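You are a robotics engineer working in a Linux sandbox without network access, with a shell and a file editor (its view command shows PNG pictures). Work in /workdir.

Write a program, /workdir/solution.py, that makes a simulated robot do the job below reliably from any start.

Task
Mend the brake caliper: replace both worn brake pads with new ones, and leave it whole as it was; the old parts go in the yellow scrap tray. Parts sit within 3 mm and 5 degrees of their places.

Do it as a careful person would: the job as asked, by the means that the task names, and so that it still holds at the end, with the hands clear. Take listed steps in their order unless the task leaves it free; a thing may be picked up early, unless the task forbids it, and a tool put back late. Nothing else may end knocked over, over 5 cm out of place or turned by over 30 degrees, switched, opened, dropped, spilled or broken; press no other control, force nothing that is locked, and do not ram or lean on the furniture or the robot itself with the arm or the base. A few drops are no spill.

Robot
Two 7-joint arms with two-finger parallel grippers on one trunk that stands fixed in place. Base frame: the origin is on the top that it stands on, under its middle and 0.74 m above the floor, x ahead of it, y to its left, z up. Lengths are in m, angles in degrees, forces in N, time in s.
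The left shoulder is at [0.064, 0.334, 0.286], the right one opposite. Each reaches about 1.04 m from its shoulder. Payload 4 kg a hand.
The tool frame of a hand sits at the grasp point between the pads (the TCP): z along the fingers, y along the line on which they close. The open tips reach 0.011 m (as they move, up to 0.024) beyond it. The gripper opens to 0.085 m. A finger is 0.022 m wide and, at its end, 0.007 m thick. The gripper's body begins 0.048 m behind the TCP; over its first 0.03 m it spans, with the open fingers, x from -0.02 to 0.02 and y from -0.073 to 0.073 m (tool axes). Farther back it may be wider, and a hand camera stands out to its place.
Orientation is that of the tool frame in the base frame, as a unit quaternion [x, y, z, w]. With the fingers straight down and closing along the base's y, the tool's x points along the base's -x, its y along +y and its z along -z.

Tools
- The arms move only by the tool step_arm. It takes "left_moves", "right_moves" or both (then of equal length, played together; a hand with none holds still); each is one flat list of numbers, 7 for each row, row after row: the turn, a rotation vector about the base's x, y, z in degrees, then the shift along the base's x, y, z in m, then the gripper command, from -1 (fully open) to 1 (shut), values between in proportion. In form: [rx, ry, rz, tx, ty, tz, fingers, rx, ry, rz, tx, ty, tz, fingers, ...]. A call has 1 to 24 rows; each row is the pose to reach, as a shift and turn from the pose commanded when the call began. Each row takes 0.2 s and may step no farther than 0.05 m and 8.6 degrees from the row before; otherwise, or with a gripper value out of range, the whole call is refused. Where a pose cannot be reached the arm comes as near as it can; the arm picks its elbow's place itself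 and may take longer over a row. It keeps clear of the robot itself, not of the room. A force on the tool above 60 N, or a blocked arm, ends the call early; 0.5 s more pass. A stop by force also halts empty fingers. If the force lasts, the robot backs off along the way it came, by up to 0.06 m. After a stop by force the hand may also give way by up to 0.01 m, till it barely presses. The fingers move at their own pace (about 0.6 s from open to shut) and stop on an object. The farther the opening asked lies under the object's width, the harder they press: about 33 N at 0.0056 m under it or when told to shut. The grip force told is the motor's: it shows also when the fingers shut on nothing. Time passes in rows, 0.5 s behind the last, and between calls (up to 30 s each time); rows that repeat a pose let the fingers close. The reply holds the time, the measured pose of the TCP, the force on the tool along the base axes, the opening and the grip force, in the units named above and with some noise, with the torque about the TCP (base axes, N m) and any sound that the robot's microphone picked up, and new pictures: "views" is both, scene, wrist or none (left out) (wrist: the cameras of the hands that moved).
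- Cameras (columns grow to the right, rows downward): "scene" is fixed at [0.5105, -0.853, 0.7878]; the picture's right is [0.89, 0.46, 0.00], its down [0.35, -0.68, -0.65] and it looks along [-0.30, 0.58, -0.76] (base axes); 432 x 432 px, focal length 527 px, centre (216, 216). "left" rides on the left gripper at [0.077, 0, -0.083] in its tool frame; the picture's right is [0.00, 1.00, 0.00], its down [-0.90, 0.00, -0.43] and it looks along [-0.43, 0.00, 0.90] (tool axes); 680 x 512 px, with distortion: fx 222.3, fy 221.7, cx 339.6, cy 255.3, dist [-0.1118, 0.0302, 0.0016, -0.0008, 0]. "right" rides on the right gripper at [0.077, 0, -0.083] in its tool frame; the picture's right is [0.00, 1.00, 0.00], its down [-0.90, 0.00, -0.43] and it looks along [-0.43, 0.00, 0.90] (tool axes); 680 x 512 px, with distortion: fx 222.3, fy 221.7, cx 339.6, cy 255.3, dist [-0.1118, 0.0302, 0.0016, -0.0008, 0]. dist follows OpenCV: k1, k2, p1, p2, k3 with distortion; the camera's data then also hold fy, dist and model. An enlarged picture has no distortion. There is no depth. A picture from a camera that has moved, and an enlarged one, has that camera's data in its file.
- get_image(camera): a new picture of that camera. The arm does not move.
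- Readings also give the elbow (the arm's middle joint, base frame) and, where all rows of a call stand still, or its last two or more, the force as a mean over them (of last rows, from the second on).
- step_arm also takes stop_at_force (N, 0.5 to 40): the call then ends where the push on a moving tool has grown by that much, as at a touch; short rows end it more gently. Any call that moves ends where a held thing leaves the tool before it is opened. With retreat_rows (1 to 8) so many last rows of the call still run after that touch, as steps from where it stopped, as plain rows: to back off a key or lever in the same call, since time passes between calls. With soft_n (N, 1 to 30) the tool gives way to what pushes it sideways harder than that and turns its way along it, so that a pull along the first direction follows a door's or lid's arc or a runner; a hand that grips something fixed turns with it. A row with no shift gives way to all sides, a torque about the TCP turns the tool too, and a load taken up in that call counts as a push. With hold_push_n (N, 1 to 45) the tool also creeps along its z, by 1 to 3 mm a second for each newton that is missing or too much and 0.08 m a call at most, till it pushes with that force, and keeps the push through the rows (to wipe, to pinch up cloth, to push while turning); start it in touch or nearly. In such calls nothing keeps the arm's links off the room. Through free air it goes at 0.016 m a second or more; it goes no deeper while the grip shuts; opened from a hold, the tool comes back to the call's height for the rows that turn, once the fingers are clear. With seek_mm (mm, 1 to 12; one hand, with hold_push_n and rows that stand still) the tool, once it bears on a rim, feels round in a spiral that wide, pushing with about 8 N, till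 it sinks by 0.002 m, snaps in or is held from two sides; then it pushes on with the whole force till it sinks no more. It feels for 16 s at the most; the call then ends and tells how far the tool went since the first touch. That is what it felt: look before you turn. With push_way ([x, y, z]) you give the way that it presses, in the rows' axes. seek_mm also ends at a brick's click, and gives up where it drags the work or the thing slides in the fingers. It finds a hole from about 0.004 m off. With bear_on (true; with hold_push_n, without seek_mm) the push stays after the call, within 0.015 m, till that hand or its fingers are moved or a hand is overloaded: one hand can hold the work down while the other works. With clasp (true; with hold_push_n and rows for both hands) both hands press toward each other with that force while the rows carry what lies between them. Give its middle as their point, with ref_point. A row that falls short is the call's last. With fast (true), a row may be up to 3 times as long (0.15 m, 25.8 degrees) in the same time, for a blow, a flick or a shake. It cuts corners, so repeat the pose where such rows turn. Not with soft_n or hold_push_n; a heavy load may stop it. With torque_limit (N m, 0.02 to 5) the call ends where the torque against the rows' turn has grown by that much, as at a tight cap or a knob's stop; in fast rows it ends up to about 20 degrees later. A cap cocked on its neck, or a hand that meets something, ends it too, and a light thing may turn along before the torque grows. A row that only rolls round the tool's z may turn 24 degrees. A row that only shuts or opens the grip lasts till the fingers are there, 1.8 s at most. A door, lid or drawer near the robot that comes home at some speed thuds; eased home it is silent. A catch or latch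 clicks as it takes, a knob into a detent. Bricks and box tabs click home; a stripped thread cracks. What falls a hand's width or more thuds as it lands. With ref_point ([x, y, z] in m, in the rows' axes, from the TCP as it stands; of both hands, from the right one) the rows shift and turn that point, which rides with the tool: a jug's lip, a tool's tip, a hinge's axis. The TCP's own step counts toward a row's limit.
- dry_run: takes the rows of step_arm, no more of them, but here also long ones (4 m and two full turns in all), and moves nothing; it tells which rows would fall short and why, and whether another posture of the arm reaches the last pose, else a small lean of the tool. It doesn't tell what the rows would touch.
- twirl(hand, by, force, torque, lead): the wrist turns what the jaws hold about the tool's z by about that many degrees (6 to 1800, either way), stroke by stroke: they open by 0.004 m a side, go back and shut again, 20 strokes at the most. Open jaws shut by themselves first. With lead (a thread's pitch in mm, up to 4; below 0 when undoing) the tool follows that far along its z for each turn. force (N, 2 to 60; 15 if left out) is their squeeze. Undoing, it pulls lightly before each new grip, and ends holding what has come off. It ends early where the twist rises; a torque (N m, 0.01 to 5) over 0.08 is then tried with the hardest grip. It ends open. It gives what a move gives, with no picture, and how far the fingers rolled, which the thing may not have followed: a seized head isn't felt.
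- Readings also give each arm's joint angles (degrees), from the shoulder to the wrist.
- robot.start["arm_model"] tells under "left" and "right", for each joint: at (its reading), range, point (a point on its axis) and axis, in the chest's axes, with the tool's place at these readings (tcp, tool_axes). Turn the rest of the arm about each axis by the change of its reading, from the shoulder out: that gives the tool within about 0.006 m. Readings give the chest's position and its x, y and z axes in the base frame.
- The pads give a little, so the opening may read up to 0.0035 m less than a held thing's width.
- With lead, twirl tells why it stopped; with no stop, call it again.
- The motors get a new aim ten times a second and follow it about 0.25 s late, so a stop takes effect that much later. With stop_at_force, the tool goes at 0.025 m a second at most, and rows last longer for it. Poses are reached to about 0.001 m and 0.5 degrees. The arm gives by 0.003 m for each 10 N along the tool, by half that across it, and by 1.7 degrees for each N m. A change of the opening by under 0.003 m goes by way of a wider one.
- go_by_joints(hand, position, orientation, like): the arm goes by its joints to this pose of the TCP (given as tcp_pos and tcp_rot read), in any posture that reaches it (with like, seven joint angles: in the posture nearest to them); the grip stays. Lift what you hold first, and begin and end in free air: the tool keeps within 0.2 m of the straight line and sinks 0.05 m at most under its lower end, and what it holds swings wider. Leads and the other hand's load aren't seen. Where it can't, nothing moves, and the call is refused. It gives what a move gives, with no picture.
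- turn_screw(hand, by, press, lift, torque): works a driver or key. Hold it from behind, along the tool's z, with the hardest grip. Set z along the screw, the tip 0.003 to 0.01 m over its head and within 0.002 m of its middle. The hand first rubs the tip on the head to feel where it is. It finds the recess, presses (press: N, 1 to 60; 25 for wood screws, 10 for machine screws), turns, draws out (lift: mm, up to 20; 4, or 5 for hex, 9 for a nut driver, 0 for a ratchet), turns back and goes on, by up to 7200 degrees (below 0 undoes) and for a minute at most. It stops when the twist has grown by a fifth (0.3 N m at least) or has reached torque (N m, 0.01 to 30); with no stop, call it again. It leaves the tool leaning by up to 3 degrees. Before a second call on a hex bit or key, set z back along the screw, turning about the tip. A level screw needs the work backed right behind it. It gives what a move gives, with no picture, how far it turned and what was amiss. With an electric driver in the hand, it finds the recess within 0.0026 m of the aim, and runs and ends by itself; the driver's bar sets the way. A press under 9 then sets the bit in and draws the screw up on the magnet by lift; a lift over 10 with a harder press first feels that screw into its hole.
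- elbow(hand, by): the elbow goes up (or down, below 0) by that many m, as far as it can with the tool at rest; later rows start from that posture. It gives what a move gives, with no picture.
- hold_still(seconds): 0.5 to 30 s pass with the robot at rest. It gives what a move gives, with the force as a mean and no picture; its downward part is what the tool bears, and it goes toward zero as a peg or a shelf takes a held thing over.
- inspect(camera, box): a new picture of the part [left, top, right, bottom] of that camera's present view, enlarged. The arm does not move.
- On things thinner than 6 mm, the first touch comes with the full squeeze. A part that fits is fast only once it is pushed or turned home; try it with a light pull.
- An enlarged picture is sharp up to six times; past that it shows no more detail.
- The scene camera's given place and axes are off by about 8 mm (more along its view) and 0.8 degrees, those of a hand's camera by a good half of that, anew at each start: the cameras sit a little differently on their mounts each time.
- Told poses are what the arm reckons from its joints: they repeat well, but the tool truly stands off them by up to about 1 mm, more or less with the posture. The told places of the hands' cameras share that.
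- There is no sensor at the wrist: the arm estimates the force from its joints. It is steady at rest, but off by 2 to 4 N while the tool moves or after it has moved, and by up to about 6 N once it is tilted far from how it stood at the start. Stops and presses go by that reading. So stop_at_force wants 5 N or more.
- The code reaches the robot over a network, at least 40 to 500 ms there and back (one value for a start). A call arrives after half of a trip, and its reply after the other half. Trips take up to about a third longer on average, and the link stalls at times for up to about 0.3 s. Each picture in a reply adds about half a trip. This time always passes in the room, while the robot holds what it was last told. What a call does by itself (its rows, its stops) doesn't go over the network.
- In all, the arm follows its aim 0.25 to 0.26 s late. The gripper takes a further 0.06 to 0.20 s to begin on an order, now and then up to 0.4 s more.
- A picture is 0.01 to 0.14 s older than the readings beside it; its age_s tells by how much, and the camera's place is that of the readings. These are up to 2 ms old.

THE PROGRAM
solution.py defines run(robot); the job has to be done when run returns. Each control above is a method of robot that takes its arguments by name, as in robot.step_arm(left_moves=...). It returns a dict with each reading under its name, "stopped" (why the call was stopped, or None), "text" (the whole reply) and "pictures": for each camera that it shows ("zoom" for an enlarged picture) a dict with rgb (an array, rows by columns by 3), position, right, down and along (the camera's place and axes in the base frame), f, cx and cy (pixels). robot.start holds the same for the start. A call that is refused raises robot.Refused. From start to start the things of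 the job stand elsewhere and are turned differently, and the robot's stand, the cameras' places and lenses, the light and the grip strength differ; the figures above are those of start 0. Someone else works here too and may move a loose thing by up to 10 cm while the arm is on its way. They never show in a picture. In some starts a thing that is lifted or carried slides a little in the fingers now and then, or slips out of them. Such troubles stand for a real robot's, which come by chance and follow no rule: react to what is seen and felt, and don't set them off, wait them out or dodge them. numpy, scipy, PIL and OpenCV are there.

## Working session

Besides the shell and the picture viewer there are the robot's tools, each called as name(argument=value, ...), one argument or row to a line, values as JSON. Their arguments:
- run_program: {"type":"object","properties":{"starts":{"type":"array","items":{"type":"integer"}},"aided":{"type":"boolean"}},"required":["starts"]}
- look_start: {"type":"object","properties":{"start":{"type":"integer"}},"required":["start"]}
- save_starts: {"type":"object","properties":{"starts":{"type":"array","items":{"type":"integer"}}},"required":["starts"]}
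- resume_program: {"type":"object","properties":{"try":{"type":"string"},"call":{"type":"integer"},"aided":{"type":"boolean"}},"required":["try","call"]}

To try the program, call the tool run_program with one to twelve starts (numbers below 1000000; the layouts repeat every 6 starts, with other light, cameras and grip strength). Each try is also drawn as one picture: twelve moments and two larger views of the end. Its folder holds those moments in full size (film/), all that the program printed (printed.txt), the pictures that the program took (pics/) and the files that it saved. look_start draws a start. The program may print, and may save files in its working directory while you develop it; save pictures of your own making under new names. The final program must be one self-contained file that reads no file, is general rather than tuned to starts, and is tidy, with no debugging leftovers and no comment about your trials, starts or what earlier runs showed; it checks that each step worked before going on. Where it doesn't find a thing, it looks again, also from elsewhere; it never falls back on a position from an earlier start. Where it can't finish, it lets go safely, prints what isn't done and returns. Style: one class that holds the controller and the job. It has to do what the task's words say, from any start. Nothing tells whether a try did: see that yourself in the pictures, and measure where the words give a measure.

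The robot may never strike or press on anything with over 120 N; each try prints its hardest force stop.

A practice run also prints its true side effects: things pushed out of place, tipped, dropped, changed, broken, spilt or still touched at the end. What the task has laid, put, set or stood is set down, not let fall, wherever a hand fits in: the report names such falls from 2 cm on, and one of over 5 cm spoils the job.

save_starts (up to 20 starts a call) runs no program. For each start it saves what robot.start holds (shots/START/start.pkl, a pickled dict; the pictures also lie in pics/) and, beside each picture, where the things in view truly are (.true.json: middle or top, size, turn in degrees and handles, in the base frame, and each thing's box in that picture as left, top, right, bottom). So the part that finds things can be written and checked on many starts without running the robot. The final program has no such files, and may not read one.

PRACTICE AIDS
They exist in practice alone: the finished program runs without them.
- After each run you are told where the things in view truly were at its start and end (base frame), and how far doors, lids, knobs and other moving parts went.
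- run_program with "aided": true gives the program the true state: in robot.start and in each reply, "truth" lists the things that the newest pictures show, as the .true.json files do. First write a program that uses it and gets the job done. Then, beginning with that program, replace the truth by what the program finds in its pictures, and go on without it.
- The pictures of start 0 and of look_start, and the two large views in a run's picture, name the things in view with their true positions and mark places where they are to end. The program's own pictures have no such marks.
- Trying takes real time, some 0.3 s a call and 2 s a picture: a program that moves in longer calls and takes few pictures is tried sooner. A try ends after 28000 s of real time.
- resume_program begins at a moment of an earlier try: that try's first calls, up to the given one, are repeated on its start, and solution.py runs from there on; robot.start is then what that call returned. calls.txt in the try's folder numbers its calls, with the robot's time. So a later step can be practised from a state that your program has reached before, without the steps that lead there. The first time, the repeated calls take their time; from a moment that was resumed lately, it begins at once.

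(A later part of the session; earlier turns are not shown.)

```bash
cd /workdir && cat src/20_vision.py && cat xlib.py kin.py mont.py && cat solution.py
```

```text
# --------------------------------------------------------------------------------------- vision

BENCH_GREEN = np.array([0.75, 1.0, 0.88])
COLOURS = {  # spans of hue, saturation and value
    "green": ((128, 172), (0.12, 0.42), (0.10, 2)),
    "teal": ((177, 204), (0.24, 2), (0.08, 2)),
    "blue": ((204, 240), (0.22, 2), (0.07, 2)),
    "red": ((-25, 12), (0.28, 2), (0.08, 2)),
    "brown": ((13, 29), (0.24, 0.64), (0.10, 2)),
    "wood": ((25, 42), (0.26, 0.62), (0.10, 2)),
    "yellow": ((34, 58), (0.48, 2), (0.12, 2)),
    "gold": ((34, 75), (0.13, 0.62), (0.20, 2)),
    "pale": (None, (-1, 0.22), (0.34, 2)),
    "grey": (None, (-1, 0.22), (0.10, 2)),
    "dark": (None, (-1, 0.20), (-1, 0.52)),
}


def likeness(rgb, colour):
    """How well colour-balanced pixels match a named colour, from 0 to 1."""
    pixels = np.ascontiguousarray(rgb, np.float32).reshape(-1, 1, 3)
    hue, saturation, value = cv2.cvtColor(pixels, cv2.COLOR_RGB2HSV).reshape(-1, 3).T
    hues, saturations, values = COLOURS[colour]

    def within(x, span, softness):
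        return np.clip(np.minimum(x - span[0], span[1] - x) / softness + 0.5, 0, 1)

    score = within(saturation * np.minimum(1, value / 0.2), saturations, 0.06) * within(value, values, 0.06)
    if hues:
        score *= within((hue + 60) % 360 - 60, hues, 5)
    else:
        score *= 1 - likeness(pixels, "green").ravel()
    return score.reshape(rgb.shape[:-1])


def colour_gains(images):
    """Gains for red, green and blue that give the bench its known green in a camera's pictures."""
    pixels = np.concatenate([cv2.blur(image, (5, 5))[::4, ::4].reshape(-1, 3) for image in images]) / 255
    hue, saturation, value = cv2.cvtColor(np.float32(pixels[None]), cv2.COLOR_RGB2HSV)[0].T
    bench = pixels[(hue > 110) & (hue < 175) & (saturation > 0.14) & (saturation < 0.4) & (value > 0.25)]
    if len(bench) < 200:
        return np.ones(3)
    gains = BENCH_GREEN / np.median(bench / bench[:, 1:2], axis=0)
    return gains / gains.mean()


def told_pose(picture):
    pose = shift(*picture["position"])
    axes = np.column_stack([picture["right"], picture["down"], picture["along"]])
    pose[:3, :3] = Rotation.from_matrix(axes).as_matrix()
    return pose


def make_view(picture, gains, pose, screens=()):
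    """A picture with its camera. Screens are the (solid, pose) pairs known to block parts of it."""
    return Record(rgb=np.float32(picture["rgb"] * gains / 255), pose=pose,
                  focal=np.array([picture["f"], picture.get("fy", picture["f"])], float),
                  centre=np.array([picture["cx"], picture["cy"]]) - 0.5,
                  distortion=np.array(picture.get("dist", np.zeros(5)), float), screens=list(screens))


def to_pixels(view, points):
    """Where points, given in the camera's frame, show; far outside the picture if they cannot."""
    x, y = (points[:, :2] / np.maximum(points[:, 2:], 1e-3)).T
    k1, k2, p1, p2, k3 = view.distortion
    r2 = np.minimum(x * x + y * y, 5.0)
    x, y = np.clip(x, -5, 5), np.clip(y, -5, 5)
    scale = 1 + r2 * (k1 + r2 * (k2 + r2 * k3))
    bent = np.column_stack([x * scale + 2 * p1 * x * y + p2 * (r2 + 2 * x * x),
                            y * scale + 2 * p2 * x * y + p1 * (r2 + 2 * y * y)])
    return bent * view.focal + view.centre


def project(view, points):
    return to_pixels(view, apply(invert(view.pose), np.reshape(points, (-1, 3))))


def to_rays(view, pixels):
    """The rays through pixels in the camera's frame, each with a depth of one."""
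    flat = (np.reshape(pixels, (-1, 2)) - view.centre) / view.focal
    if view.distortion.any():
        flat = cv2.undistortPoints(flat[:, None], np.eye(3), view.distortion)[:, 0]
    return np.column_stack([flat, np.ones(len(flat))])


def on_level(view, pixels, height):
    """Where the rays through pixels meet a level plane."""
    rays = to_rays(view, pixels) @ view.pose[:3, :3].T
    return view.pose[:3, 3] + rays * (height - view.pose[2, 3]) / np.minimum(rays[:, 2:], -1e-3)


def in_picture(view, pixels, border=0):
    size = np.array(view.rgb.shape[1::-1])
    return ((pixels >= border) & (pixels <= size - 1 - border)).all(axis=-1)


def sample(image, pixels):
    """The image at pixels, given as rows by columns by 2."""
    return cv2.remap(image, np.float32(pixels), None, cv2.INTER_LINEAR, borderMode=cv2.BORDER_REPLICATE)


def cast(scene, rays):
    """Depth, index and face normal of the first of the (solid, pose) pairs that each ray meets."""
    depth, index, normal = np.full(len(rays), 9.0), np.full(len(rays), -1), np.zeros((len(rays), 3))
    for number, (part, pose) in enumerate(scene):
        normals = part.planes[:, :3] @ pose[:3, :3].T
        slope = rays @ normals.T + 1e-12
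        reach = (normals @ pose[:3, 3] - part.planes[:, 3]) / slope
        entries = np.where(slope < 0, reach, -np.inf)
        entry = entries.max(axis=1)
        hit = (entry > 0) & (entry < depth) & (entry < np.where(slope > 0, reach, np.inf).min(axis=1))
        depth[hit], index[hit], normal[hit] = entry[hit], number, normals[entries[hit].argmax(axis=1)]
    return depth, index, normal


def scene_in_camera(view, solids, pose, others):
    """A model at a pose in the camera's frame, followed by all that may hide it."""
    from_base = invert(view.pose)
    return [(part, pose) for part in solids] + [(part, from_base @ at) for part, at in [*view.screens, *others]]


def visible_edges(view, solids, pose, others, spacing=5.0):
    """Points on the edges that a model shows from a pose in the camera's frame.

    With each come its pixel, the edge's normal in the picture, and the colours expected behind and
    ahead of it along that normal ("" where any background may show).
    """
    eye = invert(pose)[:3, 3]
    points, ways = [np.zeros((0, 3))], [np.zeros((0, 3))]
    for part in solids:
        facing = np.einsum("efk,ek->ef", part.faces, eye - part.edges[:, 0]) > 0
        sharp = np.einsum("ek,ek->e", part.faces[:, 0], part.faces[:, 1]) < 0.3
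        shown = (facing[:, 0] != facing[:, 1]) | (facing[:, 0] & sharp)
        for ends in part.edges[shown] if part.colour else ():
            length = np.linalg.norm(np.subtract(*to_pixels(view, apply(pose, ends))))
            count = min(int(length / spacing + 0.5), 40)
            points.append(ends[0] + np.outer((np.arange(count) + 0.5) / max(count, 1), ends[1] - ends[0]))
            ways.append(np.tile(ends[1] - ends[0], (count, 1)))
    points, ways = np.concatenate(points), np.concatenate(ways)
    pixels = to_pixels(view, apply(pose, points))
    along = to_pixels(view, apply(pose, points + 0.01 * ways)) - pixels
    normals = along[:, ::-1] * [1, -1] / (np.linalg.norm(along, axis=1, keepdims=True) + 1e-12)
    shown = in_picture(view, pixels, 5)
    points, pixels, normals = points[shown], pixels[shown], normals[shown]
    if not len(points):
        return points, pixels, normals, np.zeros((0, 2), str)

    scene = scene_in_camera(view, solids, pose, others)
    probes = np.concatenate([pixels + step * normals for step in (-0.3, 0.3, -2.5, 2.5)])
    depth, index, face = (x.reshape(4, len(points), *x.shape[1:]) for x in cast(scene, to_rays(view, probes)))
    names = np.array([part.colour or "?" for part, _ in scene] + [""])[index]
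    unhidden = depth[:2].min(axis=0) > apply(pose, points)[:, 2] - 1.5 * MM
    step = ((names[0] != names[1]) | (np.abs(depth[0] - depth[1]) > 2 * MM)
            | (np.einsum("nk,nk->n", face[0], face[1]) < 0.3))
    plain = (names[0] == names[2]) & (names[1] == names[3]) & (names != "?").all(axis=0)
    keep = unhidden & step & plain
    return points[keep], pixels[keep], normals[keep], names[:2, keep].T


def find_edges(view, pixels, normals, colours, reach):
    """Along each normal, the colour step that suits best: its distance in pixels and its weight."""
    steps = np.arange(-reach - 3, reach + 4)
    line = pixels[:, None] + steps[:, None] * normals[:, None]
    beside = (normals[:, ::-1] * [1, -1])[:, None]
    profile = np.mean([sample(view.rgb, line + k * beside) for k in (-2, -1, 0, 1, 2)], axis=0)
    slope = np.linalg.norm(np.gradient(profile, axis=1), axis=2)
    peak, before, after = slope[:, 3:-3], slope[:, 2:-4], slope[:, 4:-2]
    sides = (profile[:, :-6] + profile[:, 1:-5]) / 2, (profile[:, 5:-1] + profile[:, 6:]) / 2
    suits = np.ones(peak.shape)
    for side, name in product((0, 1), set(colours.ravel()) - {""}):
        rows = colours[:, side] == name
        if rows.any():
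            ends_here = (colours[rows, 1 - side] == "")[:, None]
            beyond = np.where(ends_here, 1 - 0.85 * likeness(sides[1 - side][rows], name), 1)
            suits[rows] *= (0.1 + 0.9 * likeness(sides[side][rows], name)) * beyond
    contrast = np.linalg.norm(sides[0] - sides[1], axis=2)
    weight = suits * np.clip(contrast / 0.15, 0, 1) * ((peak >= before) & (peak > after) & (contrast > 0.035))
    rank = weight * np.sqrt(peak) * np.exp(-0.7 * (steps[3:-3] / reach) ** 2)
    best = np.arange(len(pixels)), rank.argmax(axis=1)
    fine = 0.5 * (after[best] - before[best]) / np.maximum(2 * peak[best] - before[best] - after[best], 1e-6)
    return steps[3:-3][best[1]] + np.clip(fine, -0.5, 0.5), weight[best]


def fit_edges(sights, spread, reach):
    """The parameters that lay models' edges on the pictures' edges, and the share that then agree.

    A sight is (view, solids, place, others), where place turns the parameters into the model's pose
    in that camera's frame. Spread is how far each parameter is expected to lie from zero (0 keeps it
    there), and reach how far from the model an edge is first looked for.
    """
    spread = np.array(spread, float)
    free = np.eye(len(spread))[spread > 0] * spread
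    scaled, share = np.zeros(len(free)), 0.0
    for narrowing in (1, 0.7, 0.4, 0.2, 0, 0):
        matches, agreeing = [], []
        for view, solids, place, others in sights:
            pose = place(scaled @ free)
            points, pixels, normals, colours = visible_edges(view, solids, pose, others)
            if len(points) > 5:
                scale = view.focal[0] / np.median(apply(pose, points)[:, 2])
                span = int(np.clip(narrowing * reach * scale, 4, 60))
                offsets, weights = find_edges(view, pixels, normals, colours, span)
                targets = pixels + offsets[:, None] * normals
                matches.append((view, place, points, targets, normals, weights, span / 4))
                agreeing += list((weights > 0.03) & (np.abs(offsets) < max(1.5, 0.45 * MM * scale)))
        if len(agreeing) < 20:
            return scaled @ free, 0.0

        def misses(values):
            parts = [3 * values]
            for view, place, points, targets, normals, weights, slack in matches:
                miss = ((to_pixels(view, apply(place(values @ free), points)) - targets) * normals).sum(axis=1)
                parts.append(np.sign(miss) * np.sqrt(weights * np.log1p((miss / slack) ** 2)))
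            return np.concatenate(parts)

        share = float(np.mean(agreeing))
        if len(free):
            scaled = least_squares(misses, scaled, max_nfev=12).x
    return scaled @ free, share


def fit_pose(views, solids, pose, spread, reach, others=(), pivot=(0, 0, 0)):
    """Refine a model's pose; spread is given along and about its own axes, at the pivot."""
    to_pivot, back = pose @ shift(*pivot), shift(*np.negative(pivot))

    def placer(view):
        in_camera = invert(view.pose) @ to_pivot
        return lambda values: in_camera @ twist(values) @ back

    values, share = fit_edges([(view, solids, placer(view), others) for view in views], spread, reach)
    return to_pivot @ twist(values) @ back, share
import numpy as np, pickle, cv2, os
from scipy.spatial.transform import Rotation as Rot
def Rz(d): return Rot.from_euler('z',d,degrees=True).as_matrix()
def Ry(d): return Rot.from_euler('y',d,degrees=True).as_matrix()
def Rx(d): return Rot.from_euler('x',d,degrees=True).as_matrix()
DOWN=np.diag([-1.,1,-1])
def tip(gap): return 0.011+np.sqrt(0.0575**2-(gap/2-0.0057)**2)-0.044
def gcmd(gap): return float(np.clip(1-2*gap/0.085,-1,1))
def project(p,X):
    X=np.atleast_2d(X)-p['position']
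    x=X@p['right'];y=X@p['down'];z=X@p['along']
    x=x/z;y=y/z
    if 'dist' in p:
        k1,k2,p1,p2,k3=p['dist'];r=x*x+y*y;s=1+k1*r+k2*r*r+k3*r**3
        x,y=x*s+2*p1*x*y+p2*(r+2*x*x),y*s+p1*(r+2*y*y)+2*p2*x*y
    return np.c_[p['f']*x+p['cx'],p.get('fy',p['f'])*y+p['cy']]
class X:
    def __init__(s,robot):
        s.r=robot; s.last=robot.start; s.truth={}; s.n=0
        if 'left_tcp_pos' not in s.last: s.last=robot.hold_still(seconds=0.5)
        s.g={h:(1 if s.last[h+'_finger_force']>5 else gcmd(s.last[h+'_finger_gap'])) for h in('left','right')}
        s.T=robot.start.get('truth',[])
        s.cmd={h:s.pose(h) for h in s.g}
    def things(s,name): return [t for t in s.T if t['name']==name and 'centre' in t]
    def pose(s,h): return np.array(s.last[h+'_tcp_pos']),Rot.from_quat(s.last[h+'_tcp_rot']).as_matrix()
    def note(s,r,h,tag=''):
        s.last=r
        extra={k:v for k,v in r.items() if not k.startswith(('left_','right_','chest')) and k not in('text','pictures','truth','time_s','stopped') and 'joints allow' not in k}
        print(f"{tag} t={r['time_s']} {h} p={r[h+'_tcp_pos']} F={r[h+'_wrist_force']} T={r[h+'_ft_torque']} gap={r[h+'_finger_gap']} gf={r[h+'_finger_force']} q={[round(a) for a in r[h+'_joint angles']]}",r['stopped'] or '',extra or '')
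    def move(s,h,p=None,R=None,gap=None,step=0.04,astep=8,tag='',hold=0,**kw):
        if gap is not None: s.g[h]=gcmd(gap)
        p=s.cmd[h][0] if p is None else np.array(p,float); R=s.cmd[h][1] if R is None else R
        while True:
            p0,R0=s.cmd[h]
            d=p-p0; w=Rot.from_matrix(R@R0.T).as_rotvec(degrees=True)
            n=int(max(1,np.ceil(np.linalg.norm(d)/step),np.ceil(np.linalg.norm(w)/astep)))
            m=min(n,24-hold); rows=[]
            for i in list(range(1,m+1))+[m]*hold: rows+=[*(w*i/n),*(d*i/n),s.g[h]]
            r=s.r.step_arm(**{h+'_moves':[float(v) for v in rows]},**kw)
            s.note(r,h,tag)
            s.cmd[h]=(p0+d*m/n,Rot.from_rotvec(w*m/n,degrees=True).as_matrix()@R0)
            if r['stopped'] or any('out of reach' in k for k in r) or 'soft_n' in kw or 'hold_push_n' in kw:
                s.cmd[h]=s.pose(h); return r
            if m==n: return r
    def joints(s,h,p,R,like=None):
        kw={} if like is None else {'like':[float(v) for v in like]}
        r=s.r.go_by_joints(hand=h,position=[float(v) for v in p],orientation=[float(v) for v in Rot.from_matrix(R).as_quat()],**kw)
        s.note(r,h,'joints'); s.cmd[h]=s.pose(h)
    def save(s,r,cam,key,name):
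        p=r['pictures'][key]
        if 'truth' in r: s.T=r['truth']
        d=dict(pic=p,cam=cam,truth=r.get('truth'),state={k:v for k,v in s.last.items() if k not in('pictures','text','truth')})
        os.makedirs('d',exist_ok=True)
        fn=f'd/{s.n:02d}_{name}'; s.n+=1
        pickle.dump(d,open(fn+'.pkl','wb')); cv2.imwrite(fn+'.png',p['rgb'][...,::-1]); return p
    def img(s,cam,name='w'): return s.save(s.r.get_image(camera=cam),cam,cam,name)
    def campose(s,h):
        if h=='scene':
            if not hasattr(s,'sc'): s.sc=s.r.start['pictures'].get(h) or s.r.get_image(camera=h)['pictures'][h]
            return s.sc
        p,R=s.pose(h)
        return dict(position=p+R@[0.077,0,-0.083],right=R@[0,1,0],down=R@[-.9026,0,-.4305],along=R@[-.4305,0,.9026],f=222.3,fy=221.7,cx=339.6,cy=255.3,dist=[-0.1118,0.0302,0.0016,-0.0008,0])
    def zoom(s,cam,P,k=4,name='z'):
        u,v=project(s.campose(cam),P)[0]
        W,H=(432,432) if cam=='scene' else (680,512)
        w,h=W/k/2,H/k/2
        u=np.clip(u,w,W-w);v=np.clip(v,h,H-h)
        return s.save(s.r.inspect(camera=cam,box=[int(u-w),int(v-h),int(u+w),int(v+h)]),cam,'zoom',name)
    def show(s,*names):
        for t in s.T:
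            if not names or any(n in t['name'] for n in names): print('    ',{k:v for k,v in t.items() if k!='box'})
import numpy as np
from scipy.spatial.transform import Rotation as Rot
class Arm:
    def __init__(s,m,chest):
        s.at=np.radians(m['at']); s.rng=np.radians(m['range']); s.P=np.array(m['point'])+chest; s.A=np.array(m['axis']); s.A/=np.linalg.norm(s.A,axis=1)[:,None]
        s.tcp=np.array(m['tcp'])+chest; s.R0=Rot.from_matrix(np.array(m['tool_axes']).T).as_matrix()
    def fk(s,q):
        R=np.eye(3);t=np.zeros(3);P=[];A=[]
        for i in range(7):
            P.append(R@s.P[i]+t);A.append(R@s.A[i])
            r=Rot.from_rotvec(s.A[i]*(q[i]-s.at[i])).as_matrix()
            t=t+R@(s.P[i]-r@s.P[i]);R=R@r
        return R@s.tcp+t,R@s.R0,np.array(P),np.array(A)
    def ik(s,p,R,q):
        q=np.array(q,float)
        for i in range(80):
            p0,R0,P,A=s.fk(q)
            e=np.r_[p-p0,0.3*Rot.from_matrix(R@R0.T).as_rotvec()]
            if np.linalg.norm(e)<1e-5: return q
            J=np.r_[np.cross(A,p0-P).T,0.3*A.T]
            d=J.T@np.linalg.solve(J@J.T+1e-4*np.eye(6),e)
            q+=d*min(1,0.3/np.abs(d).max()); q=(q+np.pi)%(2*np.pi)-np.pi
    def best(s,p,R,n=30):
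        rs=np.random.RandomState(0);out=[]
        for i in range(n):
            q=s.ik(p,R,np.radians([rs.uniform(-120,120),20,rs.uniform(-60,60),90,0,60,rs.uniform(-170,170)]))
            if q is not None and (q>s.rng[:,0]).all() and (q<s.rng[:,1]).all(): out.append((-s.fk(q)[2][3][2]+0.02*abs(q[2])+0.02*abs(q[4]),i,np.degrees(q)))
        return min(out)[2] if out else None
import sys
from PIL import Image, ImageDraw
import os
def mont(files, out='/workdir/tmp/m.png', cols=3, w=680, h=513):
    rows=(len(files)+cols-1)//cols
    M=Image.new('RGB',(w*min(cols,len(files)),h*rows))
    for i,f in enumerate(files):
        rot=0
        if f.endswith(':r'): f=f[:-2]; rot=180
        im=Image.open(f).convert('RGB')
        if rot: im=im.rotate(180)
        s=min(w/im.width,h/im.height)
        if abs(s-1)>0.01: im=im.resize((int(im.width*s),int(im.height*s)),Image.LANCZOS)
        ImageDraw.Draw(im).text((4,4),os.path.basename(f),fill=(255,0,255))
        M.paste(im,((i%cols)*w,(i//cols)*h))
    M.save(out)
if __name__=='__main__':
    a=sys.argv[1:]; cols=3; w=680
    while a[0].startswith('-'):
        if a[0]=='-c': cols=int(a[1])
        if a[0]=='-w': w=int(a[1])
        a=a[2:]
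    mont(a,cols=cols,w=w,h=int(w*513/680))
import sys,time; sys.path.insert(0,'/workdir')
from xlib import *
from kin import *
def run(robot):
    x=X(robot); h='left'; t0=time.time()
    arms={h:Arm(robot.start['arm_model'][h],np.array(robot.start['chest position'])) for h in('left','right')}
    def go(p,R,h='left'):
        q=arms[h].best(np.array(p),R,12); print('want',None if q is None else np.round(q),round(time.time()-t0))
        try: x.joints(h,p,R,q); return True
        except robot.Refused as e: print('REFUSED',e); return False
    def dry(tag,pts,h='left',Rs=None):
        p0,R0=x.cmd[h]; rows=[]
        for i,p in enumerate(pts): rows+=[*(Rot.from_matrix(Rs[i]@R0.T).as_rotvec(degrees=True) if Rs else [0,0,0]),*(p-p0),0.3]
        print('  DRY',tag,robot.dry_run(**{h+'_moves':[float(v) for v in rows]})['text'].replace('(1 is at the shoulder)',''))
    c=x.things('brake caliper')[0]; C=np.array([*c['centre'][:2],0]); Rc=Rz(c['yaw'])
    L=lambda *v: C+Rc@np.array(v)
    x.move('right',[0.3,-0.2,0.42])
    for side in (90,-90):
        G=lambda lean: Rc@Rx(-lean)@Rz(side)@DOWN
        print('side',side,'cam dir',G(0)[:,0])
        if not go(L(0,0,0.22),G(30)): continue
        for lean in (25,30,35,40,50):
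            R=G(lean); o=-0.017*R[:,2]
            dry(f'pin lean {lean}',[L(-0.021,-0.038,0.2)+o,L(-0.021,-0.038,0.098)+o,L(-0.021,-0.138,0.098)+o],Rs=[R]*3)
        for lean in (0,5,8,12,16):
            R=G(lean); o=-0.017*R[:,2]
            dry(f'pad lean {lean}',[L(0,-0.009,0.2)+o,L(0,-0.009,0.115)+o],Rs=[R]*2)
    for t in x.things('new brake pad'):
        Rp=Rz(t['yaw']); B=np.array([*t['centre'][:2],0])
        for side in (90,-90):
            G=lambda lean: Rp@Rx(-lean)@Rz(side)@DOWN
            if not go(B+[0,0,0.2],G(0)): continue
            for lean in (-16,-12,-8,12):
                R=G(lean); o=-0.017*R[:,2]
                dry(f'new {B} side {side} lean {lean}',[B+[0,0,0.18]+o,B+[0,0,0.064]+o],Rs=[R]*2)
    go([0.25,0,0.3],Rz(180)@DOWN,'right'); x.img('right')
    dry('pole',[np.array([-0.1,0,0.3])],'right')
    dry('pole low',[np.array([0.25,0,0.03]),np.array([-0.1,0,0.03])],'right')
    go([0.2,-0.15,0.25],Rz(140)@Ry(-20)@DOWN,'right'); x.img('right')
    go([0.2,0.12,0.25],Rz(-150)@Ry(-20)@DOWN,'right'); x.img('right')
```

```bash
cd /workdir && ls start0/pics shots/0 shots/0/pics runs/007_start9 runs/007_start9/d | head -120; cat shots/0/pics/*scene*.true.json | head -c 3500; python3 mont.py -c 3 -w 640 start0/pics/000_scene.png start0/pics/000_right.png start0/pics/000_left.png
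```

```text
runs/007_start9:
calls.txt
d
film
film.png
pics
printed.txt
solution.py

runs/007_start9/d:
00_hand.pkl
00_hand.png
01_hand.pkl
01_hand.png
02_hand.pkl
02_hand.png
03_hand.pkl
03_hand.png
04_hand.pkl
04_hand.png
05_cal.pkl
05_cal.png
06_cal.pkl
06_cal.png
07_cal.pkl
07_cal.png
08_cal.pkl
08_cal.png
09_pad.pkl
09_pad.png
10_pad.pkl
10_pad.png
11_pad.pkl
11_pad.png
12_fing.pkl
12_fing.png
13_fing.pkl
13_fing.png
14_fing.pkl
14_fing.png
15_fing.pkl
15_fing.png
16_fing.pkl
16_fing.png
17_held.pkl
17_held.png
18_held.pkl
18_held.png
19_held.pkl
19_held.png
20_holder.pkl
20_holder.png

shots/0:
pics
start.pkl

shots/0/pics:
000_left.json
000_left.png
000_left.true.json
000_right.json
000_right.png
000_right.true.json
000_scene.json
000_scene.png
000_scene.true.json

start0/pics:
000_left.json
000_left.png
000_right.json
000_right.png
000_scene.json
000_scene.png
{"time_s": 0.0, "things": [{"name": "brake caliper", "centre": [0.228, -0.302, 0.056], "size": [0.16, 0.12, 0.112], "yaw": 95.0, "tilt": 0, "foot_top_z": [0.0, 0.112], "box": [169, 186, 255, 286]}, {"name": "new brake pad", "centre": [0.249, -0.606, 0.039], "size": [0.065, 0.009, 0.06], "yaw": 80.0, "tilt": 1, "foot_top_z": [0.009, 0.069], "box": [116, 355, 150, 399]}, {"name": "new brake pad", "centre": [0.16, -0.592, 0.039], "size": [0.065, 0.009, 0.06], "yaw": 80.0, "tilt": 1, "foot_top_z": [0.009, 0.069], "box": [72, 323, 107, 364]}, {"name": "pad pin", "centre": [0.241, -0.322, 0.098], "size": [0.012, 0.012, 0.072], "yaw": 95.0, "tilt": 90, "foot_top_z": [0.091, 0.104]}, {"name": "pad pin", "centre": [0.237, -0.28, 0.098], "size": [0.012, 0.012, 0.072], "yaw": 95.0, "tilt": 90, "foot_top_z": [0.091, 0.104]}, {"name": "dust cover", "centre": [0.228, -0.302, 0.116], "size": [0.079, 0.036, 0.02], "yaw":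 95.0, "tilt": 0, "foot_top_z": [0.106, 0.126], "box": [198, 182, 231, 225]}, {"name": "yellow scrap tray", "top": [0.233, -0.022, 0.004], "size": [0.154, 0.184], "yaw": 57.0}, {"name": "brake pad board", "centre": [0.197, -0.598, 0.016], "size": [0.22, 0.28, 0.031], "yaw": 80.0, "tilt": 0, "foot_top_z": [0.0, 0.031], "box": [0, 276, 225, 432]}, {"name": "yellow scrap tray", "centre": [0.233, -0.022, 0.02], "size": [0.17, 0.2, 0.04], "yaw": 57.0, "tilt": 0, "foot_top_z": [0.0, 0.04], "box": [300, 128, 336, 177]}]}
```

View /workdir/tmp/m.png

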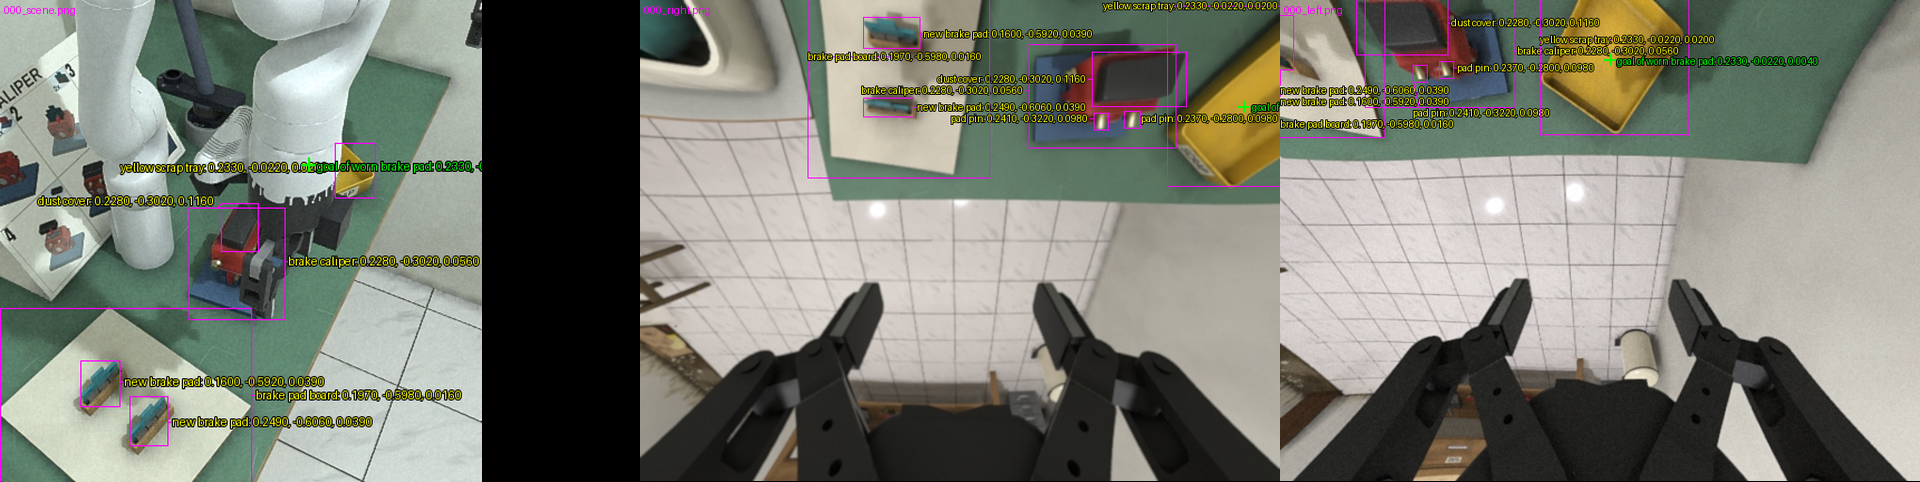

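```bash
cd /workdir && ls runs/003_start1/pics runs/004_start3/d runs/005_start3/d runs/006_start3/d | grep -v json | grep -v pkl | tr '\n' ' '; python3 mont.py -c 3 -w 600 runs/007_start9/d/{05_cal,06_cal,09_pad,10_pad,18_held,20_holder}.png
```

```text
runs/003_start1/pics: 000_left.png 000_right.png 000_scene.png 001_zoom.png 002_zoom.png 003_zoom.png 004_zoom.png 005_zoom.png 006_zoom.png 007_right.png 010_right.png 011_zoom.png  runs/004_start3/d: 00_w.png 01_z.png 02_z.png 03_z.png 04_w.png 05_w.png 06_z.png 07_z.png 08_z.png 09_z.png 10_z.png 11_z.png 12_z.png  runs/005_start3/d: 00_z.png 01_z.png 02_z.png 03_z.png 04_z.png  runs/006_start3/d: 00_z.png 01_z.png 02_z.png 03_z.png 04_w.png 05_z.png 06_z.png 07_z.png 08_w.png 09_z.png 10_z.png 11_z.png 12_z.png 13_z.png 14_z.png 
```

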